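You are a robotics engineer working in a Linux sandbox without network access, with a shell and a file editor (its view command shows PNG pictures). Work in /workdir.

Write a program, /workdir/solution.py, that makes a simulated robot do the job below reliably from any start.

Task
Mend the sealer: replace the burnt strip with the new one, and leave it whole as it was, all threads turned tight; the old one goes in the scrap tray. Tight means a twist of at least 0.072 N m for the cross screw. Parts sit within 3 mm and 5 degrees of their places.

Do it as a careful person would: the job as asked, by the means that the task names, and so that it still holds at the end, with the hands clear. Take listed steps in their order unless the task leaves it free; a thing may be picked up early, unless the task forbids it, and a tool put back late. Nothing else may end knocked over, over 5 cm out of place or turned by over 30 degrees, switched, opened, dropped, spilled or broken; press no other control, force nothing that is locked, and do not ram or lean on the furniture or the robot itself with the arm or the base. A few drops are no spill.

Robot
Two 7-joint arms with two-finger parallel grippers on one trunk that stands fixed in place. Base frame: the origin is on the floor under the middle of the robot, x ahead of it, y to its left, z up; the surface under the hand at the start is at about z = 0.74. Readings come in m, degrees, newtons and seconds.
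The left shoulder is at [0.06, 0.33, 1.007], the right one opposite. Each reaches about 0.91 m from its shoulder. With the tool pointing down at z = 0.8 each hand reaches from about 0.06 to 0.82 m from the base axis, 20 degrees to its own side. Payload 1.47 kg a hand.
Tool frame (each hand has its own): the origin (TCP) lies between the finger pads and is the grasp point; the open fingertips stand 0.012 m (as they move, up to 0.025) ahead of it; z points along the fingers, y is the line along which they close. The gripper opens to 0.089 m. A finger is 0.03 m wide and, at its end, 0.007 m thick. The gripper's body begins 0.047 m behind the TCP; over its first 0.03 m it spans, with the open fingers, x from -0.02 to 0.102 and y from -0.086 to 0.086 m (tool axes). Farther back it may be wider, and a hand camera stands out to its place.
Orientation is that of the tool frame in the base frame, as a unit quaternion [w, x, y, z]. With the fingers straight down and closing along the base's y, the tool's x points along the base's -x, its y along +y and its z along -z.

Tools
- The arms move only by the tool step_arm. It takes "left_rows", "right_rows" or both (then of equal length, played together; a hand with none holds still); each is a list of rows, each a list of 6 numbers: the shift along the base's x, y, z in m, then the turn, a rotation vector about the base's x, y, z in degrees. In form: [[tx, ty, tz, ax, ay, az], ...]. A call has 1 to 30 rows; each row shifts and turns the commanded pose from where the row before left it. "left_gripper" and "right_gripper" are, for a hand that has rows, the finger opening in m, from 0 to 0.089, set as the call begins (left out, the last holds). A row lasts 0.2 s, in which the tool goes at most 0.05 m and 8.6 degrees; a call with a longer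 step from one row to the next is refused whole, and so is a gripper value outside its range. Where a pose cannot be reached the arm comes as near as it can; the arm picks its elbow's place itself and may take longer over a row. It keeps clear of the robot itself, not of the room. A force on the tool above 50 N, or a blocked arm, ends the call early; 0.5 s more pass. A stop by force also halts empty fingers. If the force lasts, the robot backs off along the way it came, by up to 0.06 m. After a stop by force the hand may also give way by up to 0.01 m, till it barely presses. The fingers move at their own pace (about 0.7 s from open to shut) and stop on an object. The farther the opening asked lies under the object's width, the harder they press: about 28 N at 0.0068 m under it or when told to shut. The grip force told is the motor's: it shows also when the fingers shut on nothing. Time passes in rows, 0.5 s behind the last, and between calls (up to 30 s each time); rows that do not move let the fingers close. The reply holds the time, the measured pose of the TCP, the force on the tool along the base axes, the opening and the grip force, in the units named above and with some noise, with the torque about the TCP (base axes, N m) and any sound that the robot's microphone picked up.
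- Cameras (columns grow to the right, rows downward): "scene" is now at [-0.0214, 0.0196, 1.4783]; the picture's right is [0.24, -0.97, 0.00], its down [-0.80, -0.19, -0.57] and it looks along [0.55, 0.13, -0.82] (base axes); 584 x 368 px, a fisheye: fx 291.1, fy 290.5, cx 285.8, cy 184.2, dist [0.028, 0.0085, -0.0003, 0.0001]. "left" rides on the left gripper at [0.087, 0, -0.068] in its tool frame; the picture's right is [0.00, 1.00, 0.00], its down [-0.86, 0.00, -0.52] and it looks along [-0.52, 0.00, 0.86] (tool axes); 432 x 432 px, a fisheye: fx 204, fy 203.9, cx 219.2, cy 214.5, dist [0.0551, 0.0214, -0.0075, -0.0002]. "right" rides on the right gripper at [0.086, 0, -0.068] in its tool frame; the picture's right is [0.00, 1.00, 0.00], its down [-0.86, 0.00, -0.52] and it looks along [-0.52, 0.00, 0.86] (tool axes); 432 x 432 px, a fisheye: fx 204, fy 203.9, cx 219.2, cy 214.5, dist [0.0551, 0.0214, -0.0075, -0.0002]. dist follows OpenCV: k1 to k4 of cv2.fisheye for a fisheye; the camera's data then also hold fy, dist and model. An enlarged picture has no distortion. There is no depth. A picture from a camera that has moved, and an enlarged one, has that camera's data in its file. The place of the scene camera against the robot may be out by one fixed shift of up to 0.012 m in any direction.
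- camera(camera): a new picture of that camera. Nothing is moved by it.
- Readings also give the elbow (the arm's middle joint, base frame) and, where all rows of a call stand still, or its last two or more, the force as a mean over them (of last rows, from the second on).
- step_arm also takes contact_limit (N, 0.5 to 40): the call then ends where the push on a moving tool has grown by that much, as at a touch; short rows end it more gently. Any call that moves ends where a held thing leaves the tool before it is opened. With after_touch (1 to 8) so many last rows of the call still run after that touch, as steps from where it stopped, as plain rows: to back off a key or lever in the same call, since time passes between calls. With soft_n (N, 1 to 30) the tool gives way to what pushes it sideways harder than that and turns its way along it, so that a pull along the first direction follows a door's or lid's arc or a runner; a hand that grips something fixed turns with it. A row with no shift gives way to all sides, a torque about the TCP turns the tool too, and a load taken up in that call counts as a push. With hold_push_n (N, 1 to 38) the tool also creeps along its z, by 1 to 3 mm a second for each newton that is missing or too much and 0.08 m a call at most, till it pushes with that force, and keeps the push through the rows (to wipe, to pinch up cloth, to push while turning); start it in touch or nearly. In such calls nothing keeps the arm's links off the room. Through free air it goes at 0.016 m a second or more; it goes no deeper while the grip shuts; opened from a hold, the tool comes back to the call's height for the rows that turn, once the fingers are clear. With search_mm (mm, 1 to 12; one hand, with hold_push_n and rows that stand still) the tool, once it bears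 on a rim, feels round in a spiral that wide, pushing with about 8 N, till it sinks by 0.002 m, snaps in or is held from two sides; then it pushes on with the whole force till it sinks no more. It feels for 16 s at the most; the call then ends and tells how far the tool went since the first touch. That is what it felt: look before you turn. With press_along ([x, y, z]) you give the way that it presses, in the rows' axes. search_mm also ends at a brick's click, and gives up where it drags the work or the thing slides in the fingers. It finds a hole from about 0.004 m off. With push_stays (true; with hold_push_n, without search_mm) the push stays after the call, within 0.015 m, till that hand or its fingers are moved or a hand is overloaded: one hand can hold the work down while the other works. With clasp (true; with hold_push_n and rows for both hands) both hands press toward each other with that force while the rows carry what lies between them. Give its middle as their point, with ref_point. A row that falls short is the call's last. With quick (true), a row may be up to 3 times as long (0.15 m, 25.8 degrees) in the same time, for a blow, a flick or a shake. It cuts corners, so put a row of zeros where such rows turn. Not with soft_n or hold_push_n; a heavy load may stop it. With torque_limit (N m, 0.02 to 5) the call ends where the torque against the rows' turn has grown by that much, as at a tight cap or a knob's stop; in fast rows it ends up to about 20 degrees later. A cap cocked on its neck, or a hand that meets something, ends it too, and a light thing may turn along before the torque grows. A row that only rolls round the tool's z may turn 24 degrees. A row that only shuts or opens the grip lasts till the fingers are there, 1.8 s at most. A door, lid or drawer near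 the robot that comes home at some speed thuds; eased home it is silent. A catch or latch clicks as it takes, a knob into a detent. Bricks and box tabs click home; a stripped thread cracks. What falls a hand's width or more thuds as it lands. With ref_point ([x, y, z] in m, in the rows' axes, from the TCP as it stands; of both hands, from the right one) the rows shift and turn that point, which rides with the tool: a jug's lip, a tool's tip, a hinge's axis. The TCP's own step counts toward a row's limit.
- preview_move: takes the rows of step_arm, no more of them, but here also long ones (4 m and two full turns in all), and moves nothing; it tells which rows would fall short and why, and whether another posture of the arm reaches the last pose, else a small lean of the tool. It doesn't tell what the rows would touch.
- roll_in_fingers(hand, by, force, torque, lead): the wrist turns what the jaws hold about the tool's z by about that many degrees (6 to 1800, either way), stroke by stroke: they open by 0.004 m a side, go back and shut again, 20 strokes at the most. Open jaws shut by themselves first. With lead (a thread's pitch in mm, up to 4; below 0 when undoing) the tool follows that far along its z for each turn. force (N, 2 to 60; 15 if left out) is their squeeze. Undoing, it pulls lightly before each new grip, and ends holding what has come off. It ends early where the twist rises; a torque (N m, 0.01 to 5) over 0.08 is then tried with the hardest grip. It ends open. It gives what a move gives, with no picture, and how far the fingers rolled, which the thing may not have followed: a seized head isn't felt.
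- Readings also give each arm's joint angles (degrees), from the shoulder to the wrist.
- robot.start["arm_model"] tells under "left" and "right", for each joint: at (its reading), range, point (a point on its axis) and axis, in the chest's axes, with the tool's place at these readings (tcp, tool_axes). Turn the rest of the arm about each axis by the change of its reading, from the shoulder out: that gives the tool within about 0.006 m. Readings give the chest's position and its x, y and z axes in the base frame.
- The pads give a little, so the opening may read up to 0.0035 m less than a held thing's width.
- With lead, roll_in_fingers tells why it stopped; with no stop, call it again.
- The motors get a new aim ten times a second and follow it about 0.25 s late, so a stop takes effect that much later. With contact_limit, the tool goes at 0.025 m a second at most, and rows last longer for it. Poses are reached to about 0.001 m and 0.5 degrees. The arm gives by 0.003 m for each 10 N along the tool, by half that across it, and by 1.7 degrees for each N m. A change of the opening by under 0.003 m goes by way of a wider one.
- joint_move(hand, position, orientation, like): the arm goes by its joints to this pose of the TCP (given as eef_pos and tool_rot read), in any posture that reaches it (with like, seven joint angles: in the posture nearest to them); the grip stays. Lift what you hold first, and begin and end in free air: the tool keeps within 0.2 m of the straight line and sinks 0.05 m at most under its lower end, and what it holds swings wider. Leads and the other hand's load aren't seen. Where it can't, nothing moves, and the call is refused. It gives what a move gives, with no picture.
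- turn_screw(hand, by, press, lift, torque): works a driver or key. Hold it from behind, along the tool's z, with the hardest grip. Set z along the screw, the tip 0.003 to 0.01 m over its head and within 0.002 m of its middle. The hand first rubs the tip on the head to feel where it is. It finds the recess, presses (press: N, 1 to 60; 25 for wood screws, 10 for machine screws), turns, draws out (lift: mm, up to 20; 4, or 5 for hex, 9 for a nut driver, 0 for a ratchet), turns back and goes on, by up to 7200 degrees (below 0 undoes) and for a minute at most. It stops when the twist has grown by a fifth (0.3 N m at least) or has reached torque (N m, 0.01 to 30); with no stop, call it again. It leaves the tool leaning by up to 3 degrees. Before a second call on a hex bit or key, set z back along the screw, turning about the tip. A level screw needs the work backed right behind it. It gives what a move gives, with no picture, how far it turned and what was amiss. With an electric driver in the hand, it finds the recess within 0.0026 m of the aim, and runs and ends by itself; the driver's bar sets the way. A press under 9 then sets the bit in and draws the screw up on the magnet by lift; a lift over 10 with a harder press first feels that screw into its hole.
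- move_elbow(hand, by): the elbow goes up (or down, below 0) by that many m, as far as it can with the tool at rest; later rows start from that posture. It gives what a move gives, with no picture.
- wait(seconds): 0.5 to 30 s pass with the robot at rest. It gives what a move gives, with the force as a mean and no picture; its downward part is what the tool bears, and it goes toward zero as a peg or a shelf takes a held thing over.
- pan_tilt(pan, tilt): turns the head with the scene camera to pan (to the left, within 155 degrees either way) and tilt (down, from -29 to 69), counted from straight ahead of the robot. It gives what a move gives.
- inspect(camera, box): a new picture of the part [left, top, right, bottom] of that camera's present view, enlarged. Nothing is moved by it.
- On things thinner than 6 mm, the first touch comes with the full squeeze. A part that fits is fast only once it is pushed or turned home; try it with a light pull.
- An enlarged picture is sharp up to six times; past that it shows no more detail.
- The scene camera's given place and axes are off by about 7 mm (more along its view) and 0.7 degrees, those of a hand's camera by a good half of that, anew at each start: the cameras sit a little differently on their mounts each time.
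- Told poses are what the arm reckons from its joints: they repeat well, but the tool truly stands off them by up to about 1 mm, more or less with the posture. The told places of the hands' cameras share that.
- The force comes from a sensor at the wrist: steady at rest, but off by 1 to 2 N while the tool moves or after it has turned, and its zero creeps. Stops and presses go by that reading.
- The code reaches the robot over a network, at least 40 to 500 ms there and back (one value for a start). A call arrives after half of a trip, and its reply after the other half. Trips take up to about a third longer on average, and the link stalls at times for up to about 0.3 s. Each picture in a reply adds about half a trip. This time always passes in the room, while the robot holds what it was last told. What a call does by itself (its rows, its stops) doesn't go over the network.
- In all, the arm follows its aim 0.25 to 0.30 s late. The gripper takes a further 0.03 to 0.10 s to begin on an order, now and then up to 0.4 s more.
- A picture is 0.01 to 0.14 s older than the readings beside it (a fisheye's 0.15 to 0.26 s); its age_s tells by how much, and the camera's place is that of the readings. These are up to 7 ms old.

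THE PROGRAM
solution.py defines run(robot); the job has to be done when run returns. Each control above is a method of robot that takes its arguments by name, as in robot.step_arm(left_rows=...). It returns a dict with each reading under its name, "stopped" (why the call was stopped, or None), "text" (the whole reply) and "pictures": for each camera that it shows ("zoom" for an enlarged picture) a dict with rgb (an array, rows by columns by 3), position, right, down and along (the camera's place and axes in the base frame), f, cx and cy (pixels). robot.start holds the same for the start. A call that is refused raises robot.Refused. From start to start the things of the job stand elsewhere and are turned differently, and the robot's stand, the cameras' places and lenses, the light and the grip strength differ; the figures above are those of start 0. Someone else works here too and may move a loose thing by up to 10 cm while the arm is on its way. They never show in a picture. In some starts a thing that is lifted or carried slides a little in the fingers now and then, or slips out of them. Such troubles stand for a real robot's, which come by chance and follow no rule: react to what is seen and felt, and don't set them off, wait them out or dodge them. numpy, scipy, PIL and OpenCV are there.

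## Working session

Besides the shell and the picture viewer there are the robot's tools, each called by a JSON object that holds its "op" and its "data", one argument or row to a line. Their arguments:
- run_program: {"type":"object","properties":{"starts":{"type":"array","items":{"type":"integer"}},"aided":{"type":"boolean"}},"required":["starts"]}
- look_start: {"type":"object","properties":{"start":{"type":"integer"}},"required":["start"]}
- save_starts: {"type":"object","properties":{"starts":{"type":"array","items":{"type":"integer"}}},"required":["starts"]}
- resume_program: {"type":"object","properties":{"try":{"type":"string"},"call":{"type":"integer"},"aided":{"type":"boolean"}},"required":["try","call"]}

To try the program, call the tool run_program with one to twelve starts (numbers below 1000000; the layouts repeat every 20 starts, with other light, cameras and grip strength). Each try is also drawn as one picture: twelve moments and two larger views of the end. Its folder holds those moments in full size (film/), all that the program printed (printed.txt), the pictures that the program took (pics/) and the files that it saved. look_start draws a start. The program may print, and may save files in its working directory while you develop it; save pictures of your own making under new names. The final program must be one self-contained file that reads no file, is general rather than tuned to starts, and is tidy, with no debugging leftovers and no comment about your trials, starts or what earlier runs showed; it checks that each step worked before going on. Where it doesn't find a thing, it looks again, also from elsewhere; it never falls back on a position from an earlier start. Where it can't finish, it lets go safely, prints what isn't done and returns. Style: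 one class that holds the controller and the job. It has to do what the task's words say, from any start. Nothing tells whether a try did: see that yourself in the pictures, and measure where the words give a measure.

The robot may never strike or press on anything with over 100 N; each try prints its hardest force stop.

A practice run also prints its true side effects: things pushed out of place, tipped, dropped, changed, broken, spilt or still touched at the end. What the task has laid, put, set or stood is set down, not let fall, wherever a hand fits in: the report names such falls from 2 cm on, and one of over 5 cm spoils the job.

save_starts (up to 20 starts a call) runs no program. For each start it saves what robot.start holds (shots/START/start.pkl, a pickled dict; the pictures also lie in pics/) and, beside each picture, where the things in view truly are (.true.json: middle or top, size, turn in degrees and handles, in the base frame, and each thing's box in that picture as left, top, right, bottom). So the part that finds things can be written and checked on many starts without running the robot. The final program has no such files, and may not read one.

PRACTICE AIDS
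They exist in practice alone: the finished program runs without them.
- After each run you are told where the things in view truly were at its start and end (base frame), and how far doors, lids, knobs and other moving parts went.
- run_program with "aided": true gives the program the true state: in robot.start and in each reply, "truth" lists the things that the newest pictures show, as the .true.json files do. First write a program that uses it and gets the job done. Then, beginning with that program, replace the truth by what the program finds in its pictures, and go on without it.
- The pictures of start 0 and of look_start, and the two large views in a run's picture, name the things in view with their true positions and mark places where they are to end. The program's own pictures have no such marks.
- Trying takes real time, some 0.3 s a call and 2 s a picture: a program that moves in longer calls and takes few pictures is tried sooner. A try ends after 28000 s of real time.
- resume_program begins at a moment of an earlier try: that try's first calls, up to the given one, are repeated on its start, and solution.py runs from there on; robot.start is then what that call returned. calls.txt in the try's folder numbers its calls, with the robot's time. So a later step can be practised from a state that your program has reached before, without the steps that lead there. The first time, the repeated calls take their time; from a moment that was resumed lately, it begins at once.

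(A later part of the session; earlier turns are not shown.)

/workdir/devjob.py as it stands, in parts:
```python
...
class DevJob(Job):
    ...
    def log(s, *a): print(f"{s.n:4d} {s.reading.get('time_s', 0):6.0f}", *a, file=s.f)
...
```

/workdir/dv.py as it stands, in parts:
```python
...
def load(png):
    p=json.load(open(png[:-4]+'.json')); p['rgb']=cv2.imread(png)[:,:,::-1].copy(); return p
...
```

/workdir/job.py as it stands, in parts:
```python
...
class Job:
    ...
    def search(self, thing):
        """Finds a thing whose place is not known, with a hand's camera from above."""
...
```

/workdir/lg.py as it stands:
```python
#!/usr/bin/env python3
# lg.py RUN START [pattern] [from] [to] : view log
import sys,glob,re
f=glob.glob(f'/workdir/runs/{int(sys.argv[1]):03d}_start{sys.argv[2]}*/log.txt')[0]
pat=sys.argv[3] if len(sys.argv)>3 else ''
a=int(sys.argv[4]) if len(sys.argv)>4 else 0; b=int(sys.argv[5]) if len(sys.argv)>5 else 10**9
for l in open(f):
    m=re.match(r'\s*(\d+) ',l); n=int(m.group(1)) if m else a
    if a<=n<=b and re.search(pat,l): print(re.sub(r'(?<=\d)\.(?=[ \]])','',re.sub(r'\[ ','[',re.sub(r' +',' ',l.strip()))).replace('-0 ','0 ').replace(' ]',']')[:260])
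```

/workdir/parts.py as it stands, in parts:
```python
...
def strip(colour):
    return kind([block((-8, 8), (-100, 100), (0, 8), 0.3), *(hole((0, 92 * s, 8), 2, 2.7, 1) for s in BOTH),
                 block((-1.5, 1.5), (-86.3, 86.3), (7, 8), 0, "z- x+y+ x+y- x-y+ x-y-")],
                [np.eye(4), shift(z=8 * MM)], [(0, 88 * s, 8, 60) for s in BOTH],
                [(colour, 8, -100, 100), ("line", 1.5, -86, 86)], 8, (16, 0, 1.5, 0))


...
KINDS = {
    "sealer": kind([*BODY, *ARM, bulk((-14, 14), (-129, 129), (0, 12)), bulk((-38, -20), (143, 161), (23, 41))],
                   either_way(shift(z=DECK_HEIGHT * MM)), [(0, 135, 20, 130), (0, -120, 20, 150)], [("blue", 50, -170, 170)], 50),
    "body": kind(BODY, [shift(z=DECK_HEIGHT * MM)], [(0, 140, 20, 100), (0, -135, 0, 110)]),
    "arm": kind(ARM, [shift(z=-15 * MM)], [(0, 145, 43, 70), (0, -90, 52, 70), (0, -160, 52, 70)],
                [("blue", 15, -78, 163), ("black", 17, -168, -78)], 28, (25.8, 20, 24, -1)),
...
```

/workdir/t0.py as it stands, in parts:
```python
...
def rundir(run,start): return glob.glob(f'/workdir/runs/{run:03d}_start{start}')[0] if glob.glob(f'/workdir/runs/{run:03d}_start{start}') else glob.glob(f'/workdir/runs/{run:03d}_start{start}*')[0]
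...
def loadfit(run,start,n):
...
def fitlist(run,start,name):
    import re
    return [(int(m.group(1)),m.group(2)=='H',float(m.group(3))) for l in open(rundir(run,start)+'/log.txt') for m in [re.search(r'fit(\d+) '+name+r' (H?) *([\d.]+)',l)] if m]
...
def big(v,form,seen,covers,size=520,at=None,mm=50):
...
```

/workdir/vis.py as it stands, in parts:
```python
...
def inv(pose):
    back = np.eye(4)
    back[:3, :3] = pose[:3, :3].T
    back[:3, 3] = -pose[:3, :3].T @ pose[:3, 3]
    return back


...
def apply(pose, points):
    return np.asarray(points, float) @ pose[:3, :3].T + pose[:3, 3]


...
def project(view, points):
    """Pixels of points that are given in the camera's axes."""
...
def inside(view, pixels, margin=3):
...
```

```bash
cd /workdir && cat > hs.py <<'E'
#!/usr/bin/env python3
# hs.py RUN START : screw heights and turns
import sys,glob,re
f=glob.glob(f'/workdir/runs/{int(sys.argv[1]):03d}_start{sys.argv[2]}*/log.txt')[0]
L=[re.sub(r'\[ ','[',re.sub(r' +',' ',l.strip())) for l in open(f)]
for i,l in enumerate(L):
    if 'STEP' in l and ('screw' in l): print(l)
    if 'TROUBLE' in l: print(l)
    if 'HEIGHT' in l:
        t=[re.sub(r'.*screw |yaw |\. ',' ',x) for x in L[i+1:i+3] if 'truth' in x]
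        d=[x for x in L[max(0,i-12):i] if 'driver H' in x][-1:]
        b=[x for x in L[max(0,i-4):i] if ' body ' in x][-1:]
        print(' ',l.split()[0],'H',l.split()[5],'|',*t,'| drv',*[re.search(r'H ([\d.]+) moved (\[.*?\])',x).expand(r'\1 \2') for x in d],'| body',*[re.search(r'at \[(\S+ \S+)',x).group(1) for x in b])
    if ' turn_ ' in l:
        m=re.search(r'(\[.*?\]) (\[.*?\]) F (\[.*?\]) w (\S+) \[.*?\] (.*)',l); p=re.search(r'\[.*?\]',L[i-1]).group(0)
        print('     ',p,'->',m.group(1),m.group(2),'w',m.group(4),m.group(5).replace('turned: ','').replace('stopped: ','')[:90])
E
chmod +x hs.py; ./hs.py 31 100
```

```text
84 125 TROUBLE the arm slipped out of the fingers
221 321 STEP 5 take out the right screw real 345
  262 H 0.5 |  [-1 -119 -1.]  -90.0 tilt 0 z [-9 7.] | drv 0.76 [-1.41 1.8 -1.83 0.23 0.04 -1.36] | body 402.78 30.8
      [405.2 -85.3 1003.5] -> [410.2 -81.1 994.2] [1. 0.8 -118.9] w 29.2 -918.0 | it comes no further out
  276 H 0.6 |  [-1 -119 -1.]  -89.0 tilt 0 z [-9 7.] | drv 0.83 [-1.21 -0.48 -1.61 -0.62 0.05 1.13] | body 402.84 30.94
      [404.1 -90.4 1003.8] -> [401.6 -84.7 992.7] [1.5 0.8 -105.7] w 29.2 -453.0
  290 H 1.2 |  [-1 -119 -0.]  0.0 tilt 0 z [-8 8.] | drv 0.81 [-1.26 -2.14 -1.62 -0.44 0.04 0.29] | body 403.09 30.9
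      [403.3 -92.7 1002.8] -> [403. -85. 989.5] [1.5 1.2 -111.1] w 29.2 -121.0
  304 H 1.9 |  [-1 -119 -0.]  171.0 tilt 0 z [-8 8.] | drv 0.80 [-0.46 -0.36 -0.24 -0.36 0.03 -0.13] | body 403.39 30.9
      [404.5 -94.5 1002.9] -> [402.6 -85.3 991.7] [3.3 1.8 -121.6] w 29.2 -909.0
  318 H 2.7 |  [-1 -119 2.]  -17.0 tilt 0 z [-6 10.] | drv 0.76 [0.15 -1.09 0. -1.2 0.04 0.95] | body 403.35 30.78
      [403.4 -97.8 1002.3] -> [401.4 -86.2 991.1] [4.5 3. -114.1] w 29.2 -755.0
  332 H 2.9 |  [-2 -119 4.]  74.0 tilt 0 z [-4 12.] | drv 0.82 [-0.51 -0.45 -0.88 -1.21 0.03 0.65] | body 403.51 31.08
      [405.1 -102.9 1002.1] -> [403.2 -85.9 990.9] [5.2 3.5 -114.1] w 29.2 -626.0 | it comes no further out
  347 H 6.2 |  [-1 -119 4.]  -20.0 tilt 0 z [-4 12.] | drv 0.77 [0.12 -0.96 0.33 -0.89 0.03 0.65] | body 403.39 30.79
      [404.6 -105.7 1003.7] -> [405. -90.3 985.4] [-7.2 2. 153.1] w 29.6 0.0 | the twist has grown
  391 H 5.1 |  [-1 -119 4.]  -25.0 tilt 0 z [-4 12.] | drv 0.78 [2.04 -6.91 2.85 -0.28 -0.05 2.07] | body 403.41 30.76
421 987 STEP 6 take out the left screw real 1331
  497 H -0.0 |  [-1 117 -1.]  -90.0 tilt 0 z [-9 7.] | drv 0.85 [-3.22 1.83 -5. -1.2 -0.01 0.29] | body 403.42 30.83
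      [403. 139.9 1002.3] -> [399.1 149.9 997. ] [1.3 2.2 -61.1] w 32.8 -483.0
555 1262 TROUBLE the driver slipped out of the fingers
  604 H 1.3 |  [-1 117 -0.]  162.0 tilt 0 z [-8 8.] | drv 0.94 [-0.24 0.46 -0.67 0.08 -0.03 -0.47] | body 403.46 30.81
      [403.9 150.8 1003.1] -> [401.4 158.6 997.5] [-1.2 -0.4 -73.5] w 29.2 -404.0 | it comes no further out
  618 H 1.5 |  [-1 117 -0.]  -138.0 tilt 0 z [-8 8.] | drv 0.77 [-0.72 1.93 -1.44 0.87 -0.04 -0.76] | body 403.37 30.76
      [404.4 152.7 1005.3] -> [401.6 148. 996. ] [-0.6 0.2 -72.6] w 29.2 -686.0 | the bit has found no recess
  632 H 3.4 |  [-1 117 3.]  101.0 tilt 0 z [-5 11.] | drv 0.78 [-1.35 -2.09 -1.87 -0.13 -0.04 0.14] | body 403.47 30.83
      [403.9 151. 1005.5] -> [400.6 149.8 993.1] [0.1 0.1 -85.8] w 29.2 -688.0
  646 H 4.6 |  [-1 117 4.]  84.0 tilt 0 z [-4 12.] | drv 0.80 [0.27 -0.63 0.33 -0.98 -0.04 0.58] | body 403.43 30.84
      [403.9 147. 1006. ] -> [403.2 149.1 992.1] [0.9 0.4 -127.8] w 30.4 -63.0 | the twist has grown
  660 H 4.9 |  [-2 117 4.]  124.0 tilt 0 z [-4 12.] | drv 0.79 [0.05 -0.3 0.01 -0.41 -0.06 0.75] | body 403.6 30.87
856 1824 STEP 11 set the left screw in real 2670
887 1868 STEP 12 set the right screw in real 2750
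906 1897 TROUBLE something is in the way of the right screw
932 1940 STEP 13 tighten the left screw real 2941
  943 H 4.7 |  [-2 117 4.]  121.0 tilt 0 z [-4 12.]  [-2 -119 4.]  -26.0 tilt 0 z [-4 12.] | drv 0.82 [0.22 -0.51 0.61 -0.04 -0.05 -0.17] | body 403.54 31.03
      [402.4 146.5 1005.2] -> [406. 151.1 981.4] [1.1 0.6 -155.6] w 29.2 0.0 | the bit has found no recess
  957 H 4.8 |  [-1 117 4.]  123.0 tilt 0 z [-4 12.]  [-1 -119 4.]  -26.0 tilt 0 z [-4 12.] | drv 0.79 [-0.55 -0.64 -0.53 0.59 -0.04 -0.18] | body 403.45 31.
      [402.7 147.6 1004.6] -> [409.5 150.4 981.3] [0.8 0.5 -157.5] w 29.2 0.0 | the bit has found no recess
  971 H 4.9 |  [-2 117 4.]  124.0 tilt 0 z [-4 12.]  [-2 -119 4.]  -26.0 tilt 0 z [-4 12.] | drv 0.79 [0.23 -0.52 0.07 -0.15 -0.04 0.25] | body 403.65 30.81
      [402.8 147.4 1003.9] -> [407.4 149.4 981.2] [1. 0.5 -155.3] w 29.2 0.0 | the bit has found no recess
  985 H 3.8 |  [-2 117 4.]  124.0 tilt 0 z [-4 12.]  [-2 -119 4.]  -26.0 tilt 0 z [-4 12.] | drv 0.91 [3.55 -9.76 5.5 -1.98 -0.05 1.3 ] | body 403.58 30.7
      [403.2 146.7 992.8] -> [403.3 167.8 975. ] [-1.8 -1. 124.6] w 29.2 43.0 | the bit has left its recess
1016 2281 TROUBLE the left hand missed the driver
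  1108 H 4.5 |  [-1 117 4.]  124.0 tilt 0 z [-4 12.]  [-1 -119 4.]  -26.0 tilt 0 z [-4 12.] | drv 0.96 [0.97 -0.63 -1.5 -0.29 0.05 1.14] | body 403.35 30.64
      [406.1 148.9 1007.5] -> [397.9 149.1 996.1] [-0.6 -0. -34.1] w 31.6 626.0 | the bit has found no recess
  1122 H 3.1 |  [-1 117 2.]  -58.0 tilt 0 z [-6 10.]  [-1 -119 4.]  -26.0 tilt 0 z [-4 12.] | drv 0.62 [0.18 0.07 -0.31 1.98 0.01 -0.09] | body 403.44 30.57
      [403.2 145.1 1005.9] -> [398.8 149.3 983.6] [0.1 1.2 -34.4] w 31.2 898.0
  1136 H 1.0 |  [-1 117 -0.]  124.0 tilt 0 z [-8 8.]  [-1 -119 4.]  -26.0 tilt 0 z [-4 12.] | drv 0.74 [0.16 -0.56 -0.43 1.03 0.01 0.69] | body 403.3 30.75
      [403.9 142.9 1002.8] -> [403. 141.4 978.6] [0.4 1.2 -47.5] w 31.2 0.0 | the bit has found no recess
  1150 H 0.8 |  [-1 117 -0.]  126.0 tilt 0 z [-8 8.]  [-1 -119 4.]  -26.0 tilt 0 z [-4 12.] | drv 0.83 [-0.17 -0.89 0.32 -0.17 0.01 -0.13] | body 403.43 30.84
      [403.5 142.4 1002.4] -> [401. 148.1 975. ] [0.7 -0.3 -162.2] w 31.2 322.0 | the twist has grown
  1164 H -0.2 |  [-1 117 -1.]  106.0 tilt 0 z [-9 7.]  [-1 -119 4.]  -26.0 tilt 0 z [-4 12.] | drv 0.82 [0.16 -0.65 -0.27 0.14 0.01 -0.1 ] | body 403.44 30.74
1164 2717 STEP 14 tighten the right screw real 4273
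  1174 H 5.0 |  [-1 -119 4.]  -26.0 tilt 0 z [-4 12.] | drv 0.83 [0.2 -0.31 -0.22 0.03 0.01 0.07] | body 403.33 30.98
      [402.3 -92.6 1005.7] -> [401.2 -87. 983.4] [0.2 0.2 -2.9] w 31.2 815.0
  1188 H 3.7 |  [-1 -119 2.]  -94.0 tilt 0 z [-6 10.] | drv 0.81 [0.17 -0.37 -0.22 0.07 0. 0.09] | body 403.16 30.53
      [403.4 -92.7 1003.4] -> [398.2 -85.6 977.5] [0.1 0.1 39.4] w 31.2 156.0 | the bit has left its recess
  1202 H 3.1 |  [-1 -119 1.]  45.0 tilt 0 z [-7 9.] | drv 0.80 [-0.02 -0.08 0.07 0.14 -0. 0.26] | body 402.82 30.67
      [404.1 -92.6 1002.7] -> [406.6 -94.5 975.8] [0.3 0.2 -155.4] w 31.2 0.0 | the bit has found no recess
  1216 H 3.1 |  [-1 -119 2.]  78.0 tilt 0 z [-6 10.] | drv 0.79 [0.09 0.03 -0.01 -0.12 0. -0.01] | body 403.12 30.71
      [403.6 -93.7 1002.8] -> [403.5 -94.7 974.6] [0.5 -0.2 -155.8] w 31.2 0.0 | the bit has found no recess
  1230 H 2.8 |  [-1 -119 2.]  83.0 tilt 0 z [-6 10.] | drv 0.82 [-0.17 -0.1 0.18 0.17 0. 0.06] | body 403.46 30.58
      [403.9 -93.3 1002.5] -> [406.7 -96.5 974.1] [0.3 -0. -155.6] w 31.2 0.0 | the bit has found no recess
  1244 H 2.7 |  [-1 -119 2.]  92.0 tilt 0 z [-6 10.] | drv 0.84 [-0.04 0.09 0.03 0.02 0. -0.01] | body 403.28 30.62
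      [404.9 -93.8 1002.4] -> [407.6 -95.8 973.8] [0.6 -0. -155.6] w 31.2 0.0 | the bit has found no recess
  1258 H 2.9 |  [-1 -118 2.]  94.0 tilt 0 z [-6 10.] | drv 0.82 [0.19 0.12 -0.37 -0.28 0.01 -0.18] | body 403.33 30.37
      [403. -92.9 1002.7] -> [393.4 -85.6 978.3] [-0. 0.6 -14.2] w 31.2 121.0 | the bit has found no recess
1268 3244 TROUBLE the driver slipped out of the fingers
1429 3543 TROUBLE the driver could not be gripped
1600 3864 TROUBLE the driver could not be gripped
```

```bash
cd /workdir; for s in 101 110; do ./hs.py 31 $s; done
```

```text
195 249 STEP 5 take out the right screw real 293
  236 H -0.1 |  [0 -117 -1.]  -90.0 tilt 0 z [-9 7.] | drv 0.94 [0.52 1.03 -0.28 -0.56 0.05 0.31] | body 401.58 79.38
      [402.2 -38. 1003.1] -> [401.6 -36.3 999. ] [-0. -0. -98.9] w 29.1 -473.0
  250 H -2.5 |  [-0 -118 -0.]  97.0 tilt 0 z [-8 8.] | drv 0.81 [-0.61 1.64 1.15 0.08 0.06 -0.3 ] | body 402.37 79.92
      [401.4 -38.7 1002.3] -> [401.7 -35.3 1000.7] [0.7 0.5 -99.1] w 29.1 -473.0
  264 H 2.5 |  [-1 -117 2.]  7.0 tilt 0 z [-6 10.] | drv 0.79 [-0.24 0.61 0.39 0.95 0.05 0.54] | body 402.53 79.33
      [401.4 -43. 1007.6] -> [401.7 -34.9 1001.9] [1.4 1.2 -99.3] w 29.1 -473.0
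  278 H 0.6 |  [-0 -118 3.]  -84.0 tilt 0 z [-5 11.] | drv 0.83 [-0.05 0.12 -0.15 0.74 0.05 0.43] | body 402.13 79.72
      [400.6 -43.1 1005.2] -> [400.9 -35.2 1002.9] [3. 1.7 -103.5] w 29.1 -746.0 | it comes no further out
  292 H 3.3 |  [-1 -117 4.]  82.0 tilt 0 z [-4 12.] | drv 0.85 [-0.03 -0.03 -0.01 1.22 0.06 0.79] | body 402.69 79.32
      [402.7 -48. 1009.6] -> [400.5 -35.3 1002.2] [3.2 2.8 -89.2] w 29.1 -484.0
  306 H 2.0 |  [-0 -118 4.]  -79.0 tilt 0 z [-4 12.] | drv 0.85 [-0.01 -0.15 0.13 0.75 0.06 0.52] | body 402.04 79.5
      [401.4 -50.2 1007.5] -> [400.3 -34.1 1002.7] [3.8 3.4 -89.1] w 29.1 -483.0 | it comes no further out
  352 H 5.9 |  [0 -117 4.]  -176.0 tilt 0 z [-4 12.] | drv 0.73 [1.38 -1.45 -1.97 -0. 0.01 -0.39] | body 401.82 79.27
      [400.1 -38.7 1006.7] -> [401.7 -37.5 999.3] [0. 0.4 93.2] w 33.5 -299.0
  432 H 5.2 |  [0 -117 4.]  -133.0 tilt 0 z [-4 12.] | drv 0.78 [-0.51 0.91 -0.94 0.54 0.02 -1.12] | body 401.77 78.88
465 1024 STEP 6 take out the left screw real 1500
  475 H 0.1 |  [0 119 -1.]  -90.0 tilt 0 z [-9 7.] | drv 0.81 [-0.18 0.19 -0.03 0.2 0.03 0.11] | body 401.91 79.08
      [403. 198.9 1003.8] -> [402. 199.6 1000.4] [-0.5 0.8 -50.9] w 32.0 -491.0
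  489 H 1.6 |  [-0 119 -0.]  -136.0 tilt 0 z [-8 8.] | drv 0.80 [-0.11 0.07 -0.33 -0.17 0.02 0.47] | body 402.21 79.06
      [403.2 197.4 1006. ] -> [401.3 198.4 1001.8] [0.1 0.6 -60.5] w 32.0 -483.0
  503 H 3.0 |  [-0 119 2.]  123.0 tilt 0 z [-6 10.] | drv 0.76 [-0.14 0.03 -0.1 -0.12 0.01 0.19] | body 402.16 79.32
      [401.7 196.8 1006.6] -> [399.8 198.4 1002.5] [-0.1 0.7 3.8] w 31.7 -181.0
  517 H 3.5 |  [0 119 3.]  -177.0 tilt 0 z [-5 11.] | drv 0.76 [0.07 -0.09 0.13 -0.4 0.03 0.15] | body 401.86 79.
      [401.4 196.6 1007. ] -> [400. 197.9 1003.1] [0.5 1.2 -50.6] w 31.7 -493.0
  531 H 5.1 |  [-0 119 4.]  130.0 tilt 0 z [-4 12.] | drv 0.76 [-0.06 -0.35 0.27 -0.14 0.01 0.15] | body 402.28 79.11
      [401.5 196.3 1008. ] -> [400.1 198.2 999. ] [1.3 0.6 -93.8] w 31.7 -451.0 | it comes no further out
  545 H 5.4 |  [-0 119 4.]  2.0 tilt 0 z [-4 12.] | drv 0.77 [0.01 0.13 -0.36 -0.01 0.01 0.14] | body 402.16 78.94
      [402.7 194.4 1008.5] -> [401.5 198.4 998.8] [-1.5 1. 114.9] w 31.7 -298.0
  559 H 3.8 |  [-0 119 4.]  113.0 tilt 0 z [-4 12.] | drv 0.77 [0.06 -0.05 0.53 -0.17 0.02 0.08] | body 402.4 78.89
739 1647 TROUBLE the new strip stopped 1.8 mm short of its place
758 1667 TROUBLE the new strip stopped 1.7 mm short of its place
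777 1682 TROUBLE the new strip stopped 1.8 mm short of its place
193 292 STEP 5 take out the right screw real 326
  234 H 0.1 |  [-0 -117 -1.]  -90.0 tilt 0 z [-9 7.] | drv 0.76 [-1.72 2.07 -2.15 0.55 0.06 -0.36] | body 402.11 28.96
      [400.7 -87.1 1005.9] -> [400.3 -84.3 1001.7] [-0.1 -0.4 -91.6] w 29.2 -473.0
  248 H 1.2 |  [0 -117 -0.]  103.0 tilt 0 z [-8 8.] | drv 0.80 [-0.67 1.23 -0.98 -1.12 0.07 0.28] | body 401.76 28.77
      [401.5 -91.3 1008.7] -> [398.8 -85.6 1002.5] [0.8 0.5 -91.5] w 29.2 -453.0
  262 H 2.7 |  [0 -117 2.]  13.0 tilt 0 z [-6 10.] | drv 0.82 [-0.16 0.19 -0.2 -0.78 0.08 0.28] | body 401.96 28.85
      [402.2 -93.5 1010. ] -> [398.9 -85.5 1003.9] [1. 1. -91.] w 29.2 -453.0
  276 H 3.8 |  [0 -117 3.]  -79.0 tilt 0 z [-5 11.] | drv 0.82 [-0.09 0.13 -0.24 -0.48 0.08 0.28] | body 401.78 28.88
      [403.2 -93.2 1011.7] -> [400.3 -85.7 1005.2] [1.5 1.7 -92.4] w 29.2 -473.0
  290 H 5.6 |  [0 -117 4.]  -171.0 tilt 0 z [-4 12.] | drv 0.82 [-0.3 0.15 -0.42 -0.28 0.08 0.2 ] | body 401.82 28.94
      [401.9 -94.7 1013.7] -> [400.6 -87.8 1000.6] [-1.1 2.2 41.4] w 29.2 -247.0
  304 H 5.8 |  [-0 -117 4.]  -125.0 tilt 0 z [-4 12.] | drv 0.85 [-0.13 0.09 -0.26 -0.41 0.08 0.25] | body 402.05 29.18
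      [402.4 -96.2 1012.4] -> [401.2 -86.4 1000.5] [-2.3 2.2 93.1] w 29.2 -299.0 | it comes no further out
  318 H 5.0 |  [0 -117 4.]  -114.0 tilt 0 z [-4 12.] | drv 0.80 [0.08 -0.31 0.23 0.16 0.07 0.04] | body 401.83 28.9
348 836 STEP 6 take out the left screw real 1189
  358 H -0.1 |  [1 119 -1.]  -90.0 tilt 0 z [-9 7.] | drv 0.84 [0.06 0.06 0.08 0. 0.08 0.01] | body 401.46 28.55
      [402.1 139.4 1008. ] -> [397.7 146.9 1001.3] [0.2 2.6 -10.8] w 29.2 -533.0
  372 H 1.5 |  [0 120 -0.]  -174.0 tilt 0 z [-8 8.] | drv 0.87 [-0.26 -0.01 -0.51 -0.93 0.08 0.35] | body 401.91 28.39
      [402. 135.5 1008.7] -> [399.3 147.1 1002.4] [0.2 4. -10.8] w 29.2 -533.0
  386 H 2.9 |  [0 120 2.]  -175.0 tilt 0 z [-6 10.] | drv 0.85 [-0.14 -0.08 -0.21 -0.92 0.08 0.52] | body 401.65 28.4
      [401.2 132.2 1009.7] -> [398.4 147.7 1004.2] [0.2 4.6 -10.3] w 29.2 -533.0
  430 H 5.7 |  [0 120 4.]  -175.0 tilt 0 z [-4 12.] | drv 0.90 [0.47 -5.12 -1.19 0.63 -0.04 0.07] | body 401.92 28.16
      [401.9 146.2 1003.6] -> [398.5 149.3 999.6] [-0.1 -0.5 -60.3] w 34.0 -483.0
  511 H 4.5 |  [0 118 4.]  105.0 tilt 0 z [-4 12.] | drv 0.76 [-2.56 1.85 -3.53 0.09 0.05 -0.42] | body 401.78 28.77
      [401.1 148.8 1009.8] -> [399.7 149.1 1003.9] [0.1 0.2 -56.1] w 29.2 -251.0
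  525 H 5.8 |  [0 119 4.]  -136.0 tilt 0 z [-4 12.] | drv 0.78 [-0.62 1.27 -0.8 -0.16 0.07 -0. ] | body 401.64 28.54
670 1645 TROUBLE the right arm fell short of its aim
689 1670 TROUBLE the new strip stopped 2.3 mm short of its place
708 1695 TROUBLE the new strip stopped 2.4 mm short of its place
```

```bash
cd /workdir && ./lg.py 31 101 'right screw [ 0-9]' 230 440 | grep fit | cut -c1-150; cat > /tmp/a.py <<'E'
exec(open('t0.py').read())
L=[n for n,h,m in fitlist(31,101,'right screw')][:8]
ims=[]
for n in L:
    d=loadfit(31,101,n); form=KINDS[d['name']].form; pose=d['result']
    def merit(vc):
        p=apply(inv(vc[0]['pose'])@pose,[0,0,0]); return vc[0]['lens']['f']/np.linalg.norm(p)*inside(vc[0],project(vc[0],p))
    v,c=max(zip(d['views'],d['covers']),key=merit); ims.append(big(v,form,inv(v['pose'])@pose,c,400,(0,0,0),26))
cv2.imwrite('/tmp/o.png',np.vstack([np.hstack(ims[:4]),np.hstack(ims[4:8])]))
E
python3 /tmp/a.py
```

```text
236 310 fit57 right screw 0.50 moved [0.04 -0.11 -0.11 0 0 0] at [0.04 -118.11 2.89 0 0 0]
250 382 fit60 right screw 0.79 moved [0.12 0.03 -2.46 0 0 0] at [0.12 -117.97 0.54 0 0 0]
264 455 fit63 right screw 0.80 moved [0.04 -0.11 2.47 0 0 0] at [0.04 -118.11 5.47 0 0 0]
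278 522 fit66 right screw 0.75 moved [0.05 -0.04 -1.88 0 0 0] at [0.05 -118.04 3.58 0 0 0]
292 603 fit69 right screw 0.84 moved [0.1 -0.14 2.71 0 0 0] at [0.1 -118.14 6.3 0 0 0]
306 673 fit72 right screw 0.82 moved [-0.29 -0.15 -1.31 0 0 0] at [-0.29 -118.15 4.99 0 0 0]
352 806 fit78 right screw 0.88 moved [-0.09 -0.15 3.87 0 0 0] at [-0.09 -118.15 8.86 0 0 0]
432 982 fit90 right screw 0.87 moved [-0.21 -0.01 0.16 0 0 0] at [-0.21 -118.01 8.16 0 0 0]
438 997 fit91 right screw 0.95 moved [-0.4 1.28 0 0 0 -0.01] at [-0.4 -116.72 8 0 0 -0.01]
440 1000 fit92 right screw 0.95 moved [0.22 -0.21 0 0 0 0.02] at [-0.18 -116.93 8 0 0 0.01]
```

View /tmp/o.png

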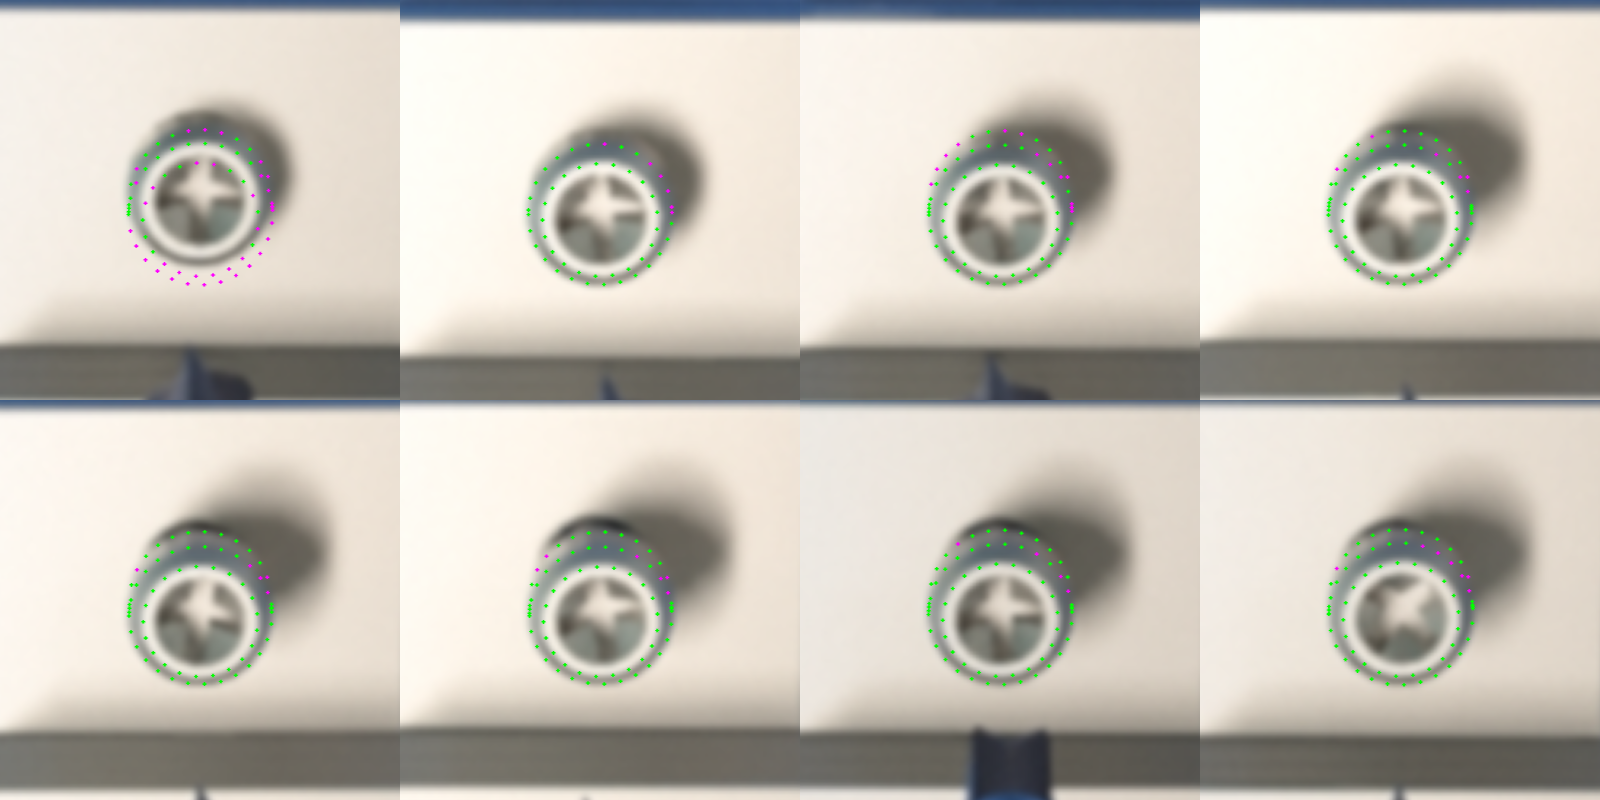

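```bash
cd /workdir && cat > /tmp/a.py <<'E'
exec(open('t0.py').read())
for st in (101,110):
  for n in [n for n,h,m in fitlist(31,st,'right screw')][:6]:
    d=pickle.load(open(f'{rundir(31,st)}/fits/{n}.pkl','rb'))
    P=[v['told'] for v in d['views']]
    print(st,n,[ (np.round((p-P[-1])[:3,3]*1000,2).tolist(),v['lens']['age_s']) for p,v in zip(P,d['views'])])
E
python3 /tmp/a.py; grep -n -A8 '^ *246 ' runs/031_start101/calls.txt | head -9; ./lg.py 31 101 '' 240 250 | cut -c1-130
```

```text
101 57 [([0.6, 0.2, -0.1], 0.22), ([0.1, 0.1, 0.0], 0.2), ([-0.1, -0.1, 0.1], 0.204), ([0.0, 0.0, 0.0], 0.217)]
101 60 [([0.2, -0.1, 0.0], 0.217), ([0.0, -0.2, 0.1], 0.231), ([0.0, -0.1, 0.1], 0.221), ([0.0, 0.0, 0.0], 0.202)]
101 63 [([0.0, -0.2, 0.2], 0.228), ([-0.1, -0.1, 0.2], 0.208), ([0.0, 0.0, 0.1], 0.222), ([0.0, 0.0, 0.0], 0.202)]
101 66 [([1.1, 0.0, 0.5], 0.218), ([0.3, -0.2, 0.5], 0.231), ([0.2, -0.1, 0.3], 0.232), ([0.0, 0.0, 0.0], 0.212)]
101 69 [([-0.5, -0.3, 0.1], 0.208), ([-0.1, 0.0, -0.1], 0.222), ([0.0, 0.1, 0.0], 0.213), ([0.0, 0.0, 0.0], 0.226)]
101 72 [([0.3, -0.1, 0.3], 0.206), ([0.0, -0.1, 0.3], 0.23), ([-0.1, -0.1, 0.2], 0.211), ([0.0, 0.0, 0.0], 0.211)]
110 57 [([0.1, -0.1, 0.0], 0.172), ([0.0, 0.0, 0.0], 0.193), ([0.0, 0.0, 0.0], 0.178), ([0.0, 0.0, 0.0], 0.166)]
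110 60 [([0.2, -0.2, -0.1], 0.163), ([0.0, -0.1, 0.0], 0.184), ([0.0, 0.0, 0.0], 0.172), ([0.0, 0.0, 0.0], 0.18)]
110 63 [([0.2, -0.2, -0.3], 0.191), ([0.1, -0.1, -0.2], 0.179), ([0.0, 0.0, -0.1], 0.174), ([0.0, 0.0, 0.0], 0.162)]
110 66 [([0.1, -0.2, 0.1], 0.193), ([0.1, -0.1, 0.0], 0.178), ([0.0, 0.0, 0.0], 0.193), ([0.0, 0.0, 0.0], 0.167)]
110 69 [([0.0, -0.3, -0.2], 0.176), ([0.0, -0.1, -0.1], 0.164), ([0.0, 0.0, 0.0], 0.182), ([0.0, 0.0, 0.0], 0.19)]
110 72 [([0.1, -0.3, -0.1], 0.18), ([0.0, -0.1, 0.0], 0.185), ([0.0, 0.0, 0.0], 0.17), ([0.0, 0.0, 0.0], 0.184)]
246:246 382.4 s step_arm
247-247 382.4 s camera
248-248 382.5 s inspect
249-249 382.6 s inspect
250-250 382.7 s inspect
251-251 386.2 s step_arm
252-252 388.4 s step_arm
253-253 442.0 s turn_screw
254-254 444.2 s step_arm
240 372 step_ l 8 [401.2 -36 1029.4] [-0.1 0 -98.9] F [-0.1, 0.2, -0.8] w 29.1
241 376 joint l 0 [401.7 -37.7 1043] [0.1 0.1 90.1] F [-0.2, -0.1, -0.5] w 29.1 [155, -32, -88, 97, -32, 85, -19]
242 379 step_ l 13 [326.4 328.5 1092.1] [0.1 -0.4 89.7] F [-0.4, -0.2, -0.9] w 29.1
245 379 fit58 driver H 0.81 moved [-0.61 1.64 1.15 0.08 0.06 -0.3] at [-75.03 249.07 252.22 -87.33 25.64 -25.89]
246 382 step_ l 13 [401.1 -39.9 1029.9] [-0.1 -0.1 89.8] F [-0.2, 0.0, -1.1] w 29.1
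250 382 fit59 body 0.74 moved [0.79 0.54 0 0 0 -0.08] at [402.37 79.92 814 0 0 -0.1]
250 382 fit60 right screw 0.79 moved [0.12 0.03 -2.46 0 0 0] at [0.12 -117.97 0.54 0 0 0]
250 382 HEIGHT right screw -2.5 threaded 1627.0
250 382 truth cross screw [0 -118 -0] yaw 97.0 tilt 0 z [-8 8]
```

```bash
cd /workdir && ./lg.py 31 100 '' 500 585 | cut -c1-190 | grep -v 'turn {' | sed 's/stopped in row/row/'
```

```text
500 1178 turn_ l 0 [399.1 149.9 997] [1.3 2.2 -61.1] F [1.1, 0.6, -1.0] w 32.8 [16, -16, 12, 128, 2, 70, 145] turned: -483.0
501 1180 step_ l 8 [399.1 148.5 1027.1] [1.3 2.2 -61.1] F [-0.5, -0.4, -1.1] w 32.8
502 1185 joint l 0 [403.3 139.9 1042.5] [0 -0.1 90.2] F [-1.4, -0.2, -0.5] w 32.8 [60, -19, -27, 122, -9, 76, -53]
503 1187 step_ l 6 [327.9 281.7 1091.8] [0.1 0.3 90.2] F [-0.9, -0.7, -0.7] w 32.8
506 1187 fit108 driver H 0.85 moved [1.59 -4.46 2.22 -0.07 -0.01 0.17] at [-73.44 254.19 258.71 -31.83 109.72 -107.68]
507 1194 step_ r 26 [374.5 -259.5 1019.9] [-0.1 0 89.9] F [-0.2, 0.1, 0.0] w 58.0 [35, -33, -18, 136, -10, 75, 113]
510 1194 fit109 driver H 0.83 moved [1.12 -2.26 1.87 -0.52 0.01 0.25] at [-73.35 251.96 261.01 -31.71 110.24 -107.09]
511 1198 step_ l 11 [402.9 -7.8 1051.8] [-42.3 23.5 53.8] F [-1.0, 1.4, -1.9] w 32.8
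512 1199 step_ r 1 [374.2 -259.7 1019.9] [0 -0.1 90] F [-0.2, 0.2, 0.1] w 58.0
513 1201 step_ r 7 [403 -114.5 1094.4] [34.8 -35.2 84.9] F [-0.1, 0.0, 0.3] w 58.4
514 1206 step_ r 23 [403 -49.9 1030] [35 -35.2 85.2] F [-0.3, -0.2, -0.1] w 58.0 [58, -24, -31, 139, 39, 46, 93]
515 1208 step_ r 1 [403.2 -49.9 1030] [35 -35.2 85.2] F [0.9, -0.5, 0.2] w 29.6
516 1209 step_ l 1 [402.7 -7.8 1052.7] [-42.1 23.6 53.7] F [-1.2, 1.2, -1.1] w 58.0
517 1211 step_ l 7 [404.1 64.7 1121.5] [-42.2 23.5 53.7] F [-1.0, 1.5, -1.3] w 58.0
518 1214 step_ r 8 [373.7 -259.8 1019.2] [0.1 0.4 89.9] F [0.2, 0.4, 0.0] w 29.6
519 1216 step_ r 5 [373.1 -258.9 1037.3] [0.1 0.4 90] F [0.0, -0.3, -1.0] w 28.4
520 1219 step_ l 15 [330.7 500 1048.9] [0.3 0.4 89.8] F [-1.3, -0.8, -0.2] w 58.4 [39, -54, -45, 129, -35, 94, -85]
521 1225 step_ r 26 [260.9 -290 824.3] [-2.8 -3.1 -90] F [-0.6, 0.1, -0.8] w 28.4 [58, -63, -54, 174, -55, 70, -36]
524 1225 fit110 driver H 0.97 moved [-0.41 -1.91 0.07 -1.56 0.02 -0.13] at [-144.04 -352.09 -2.68 -5.29 -0.04 -0.42]
525 1228 step_ r 1 [262 -289.7 825] [-1.7 -1.8 -90.3] F [-0.3, 0.0, -0.7] w 28.4
526 1231 step_ r 9 [261.3 -289.5 789.7] [-1.7 -1.8 -90.2] F [0.3, -0.2, -0.7] w 28.4
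529 1231 fit111 driver H 0.96 moved [-0.15 0 0.01 -0.08 0 -0.07] at [-143.43 -350.82 -37.61 -3.88 -0.05 -0.48]
530 1233 step_ r 1 [261.7 -289.3 790.5] [-1.8 -1.7 -89.8] F [0.0, 0.1, -0.9] w 28.4
531 1235 step_ r 12 [262.2 -290.3 781.4] [-1.8 -1.7 -89.8] F [0.3, -0.6, -0.2] w 28.4 row 9 (right hand): TOUCH;
532 1236 step_ r 1 [262.1 -290.2 781.4] [-1.8 -1.7 -89.8] F [0.1, 0.0, 0.0] w 40.0
533 1239 step_ r 8 [262.5 -289.1 811.4] [-1.8 -1.8 -89.8] F [0.1, -0.3, -0.1] w 40.0
534 1240 step_ r 1 [262.3 -288.5 836.3] [-1.7 -1.8 -89.8] F [0.2, -0.1, -0.1] w 40.0
537 1240 fit112 driver 0.88 moved [-2.76 -0.65 -0.04 0 0.03 -0.49] at [-145.21 -351.17 -46.8 -3.8 0.03 -0.78]
537 1240 RELEASED driver [-2.76 -0.65 -0.04 0 0.03 -0.49]
537 1240 truth cross screwdriver [-143 -302 -54] yaw 89.0 tilt 173 z [-82 -27]
538 1242 step_ r 4 [258.6 -286.1 855] [-2.7 -2.9 -90.9] F [-0.4, -0.1, -0.4] w 40.0
539 1244 step_ r 1 [258.7 -285.9 855.4] [-2.7 -2.9 -90.8] F [-0.2, 0.1, -0.1] w 46.0
542 1244 fit113 driver 0.85 moved [-0.04 -0.18 -0.01 0 0 0] at [-145.26 -351.35 -46.8 -3.8 0.03 -0.78]
543 1248 step_ r 12 [259 -290 810.2] [-2.8 -2.9 -90.8] F [0.3, -0.3, 0.1] w 46.0
546 1248 fit114 driver 0.80 moved [0.08 -0.03 0 0 0 0.02] at [-145.18 -351.38 -46.8 -3.8 0.03 -0.76]
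547 1250 step_ r 1 [259 -290 810.3] [-2.7 -2.9 -90.8] F [0.3, 0.0, 0.4] w 46.0
548 1255 step_ r 21 [259 -292 780.7] [-2.8 -2.9 -90.8] F [-0.4, 0.4, 0.1] w 46.0 [59, -53, -66, 176, -66, 58, -33]
551 1255 fit115 driver 0.86 moved [-0.28 0.16 0.01 0 0 -0.07] at [-145.46 -351.21 -46.8 -3.8 0.03 -0.83]
552 1257 step_ r 1 [259 -292 780.8] [-2.7 -2.9 -90.8] F [-0.2, 0.4, -0.1] w 46.0
553 1259 step_ r 1 [259.1 -292 780.9] [-3.2 -2.6 -90.7] F [-0.7, -0.2, 0.5] w 30.4
554 1260 step_ r 5 [258.3 -291.7 798.5] [-3.2 -2.7 -90.7] F [0.3, -0.1, -0.9] w 30.4
555 1262 step_ r 3 [258.3 -292 828.8] [-3.2 -2.7 -90.8] F [0.2, 0.0, -0.2] w 11.6
555 1262 TROUBLE the driver slipped out of the fingers
556 1263 step_ r 1 [258.4 -292 828.7] [-3.1 -2.5 -90.8] F [0.3, 0.0, -0.3] w 24.0
557 1268 step_ r 18 [258.6 -286.4 899] [-3.1 -2.6 -90.7] F [-0.2, 0.2, 0.0] w 24.0 [61, -70, -40, 166, -40, 84, -37]
558 1269 step_ r 1 [258.6 -286.4 898.8] [-3.1 -2.5 -90.8] F [-0.1, 0.2, 0.1] w 36.0
559 1273 step_ r 18 [258.9 -282.7 968.5] [-3.1 -2.6 -90.7] F [0.0, 0.4, -0.1] w 36.0 [64, -69, -32, 156, -31, 93, -37]
560 1274 step_ r 2 [283.7 -322.1 992.1] [-0.1 -0.3 -89.8] F [0.2, 0.0, -0.2] w 36.0
561 1274 fit116 driver 0.89 moved [2.87 -9.58 -0.64 0 -0.06 0.93] at [-142.72 -360.85 -46.8 -3.8 0 0.1]
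564 1274 fit117 driver 0.90 moved [-0.15 0.29 0.02 0 0 -0.07] at [-142.88 -360.56 -46.8 -3.8 0 0.03]
564 1274 SPOT driver right [-142.88 -360.56 -46.8 -3.8 0 0.03]
564 1274 truth cross screwdriver [-142 -311 -54] yaw 91.0 tilt 157 z [-86 -22]
565 1278 step_ r 5 [260.6 -296.1 856] [-3.1 -3.2 -90] F [0.2, -0.2, 0.1] w 36.0
566 1279 step_ r 1 [260.7 -296.3 856.3] [-2.8 -3.3 -90] F [0.3, -0.1, -0.1] w 46.0
569 1279 fit118 driver 0.96 moved [0.32 -0.18 -0.01 0 0 -0.01] at [-142.56 -360.74 -46.8 -3.8 0 0.03]
570 1283 step_ r 12 [261.1 -299.5 810.8] [-2.9 -3.2 -90] F [0.1, -0.1, -0.2] w 46.0
573 1283 fit119 driver 0.86 moved [-0.15 -0.11 -0.01 0 0 0] at [-142.7 -360.85 -46.8 -3.8 0 0.03]
574 1285 step_ r 1 [261.1 -299.5 811] [-2.8 -3.3 -90] F [0.2, -0.1, 0.1] w 46.0
575 1290 step_ r 21 [260.8 -301.8 780.9] [-2.9 -3.2 -90] F [0.4, -0.2, -0.1] w 46.0 [59, -58, -69, 176, -69, 62, -34]
578 1290 fit120 driver 0.86 moved [0.1 -0.01 0 0 0 0] at [-142.6 -360.86 -46.8 -3.8 0 0.02]
579 1292 step_ r 1 [260.8 -301.7 781] [-2.8 -3.3 -90] F [0.3, 0.3, -0.2] w 46.0
580 1294 step_ r 1 [261.1 -301.8 781.3] [-2.8 -3.3 -89.5] F [0.7, -0.2, 0.4] w 30.4
581 1295 step_ r 5 [260.2 -301.6 798.9] [-2.8 -3.3 -89.5] F [-0.3, 0.0, -0.7] w 30.4
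582 1297 step_ r 3 [260.3 -302 829.4] [-2.8 -3.3 -89.5] F [0.0, 0.1, -0.6] w 30.4
583 1303 step_ r 26 [372.6 -260.6 1020.7] [0.4 -0.1 90.3] F [-0.1, 0.2, -0.8] w 30.4 [37, -33, -20, 136, -11, 76, 113]
```

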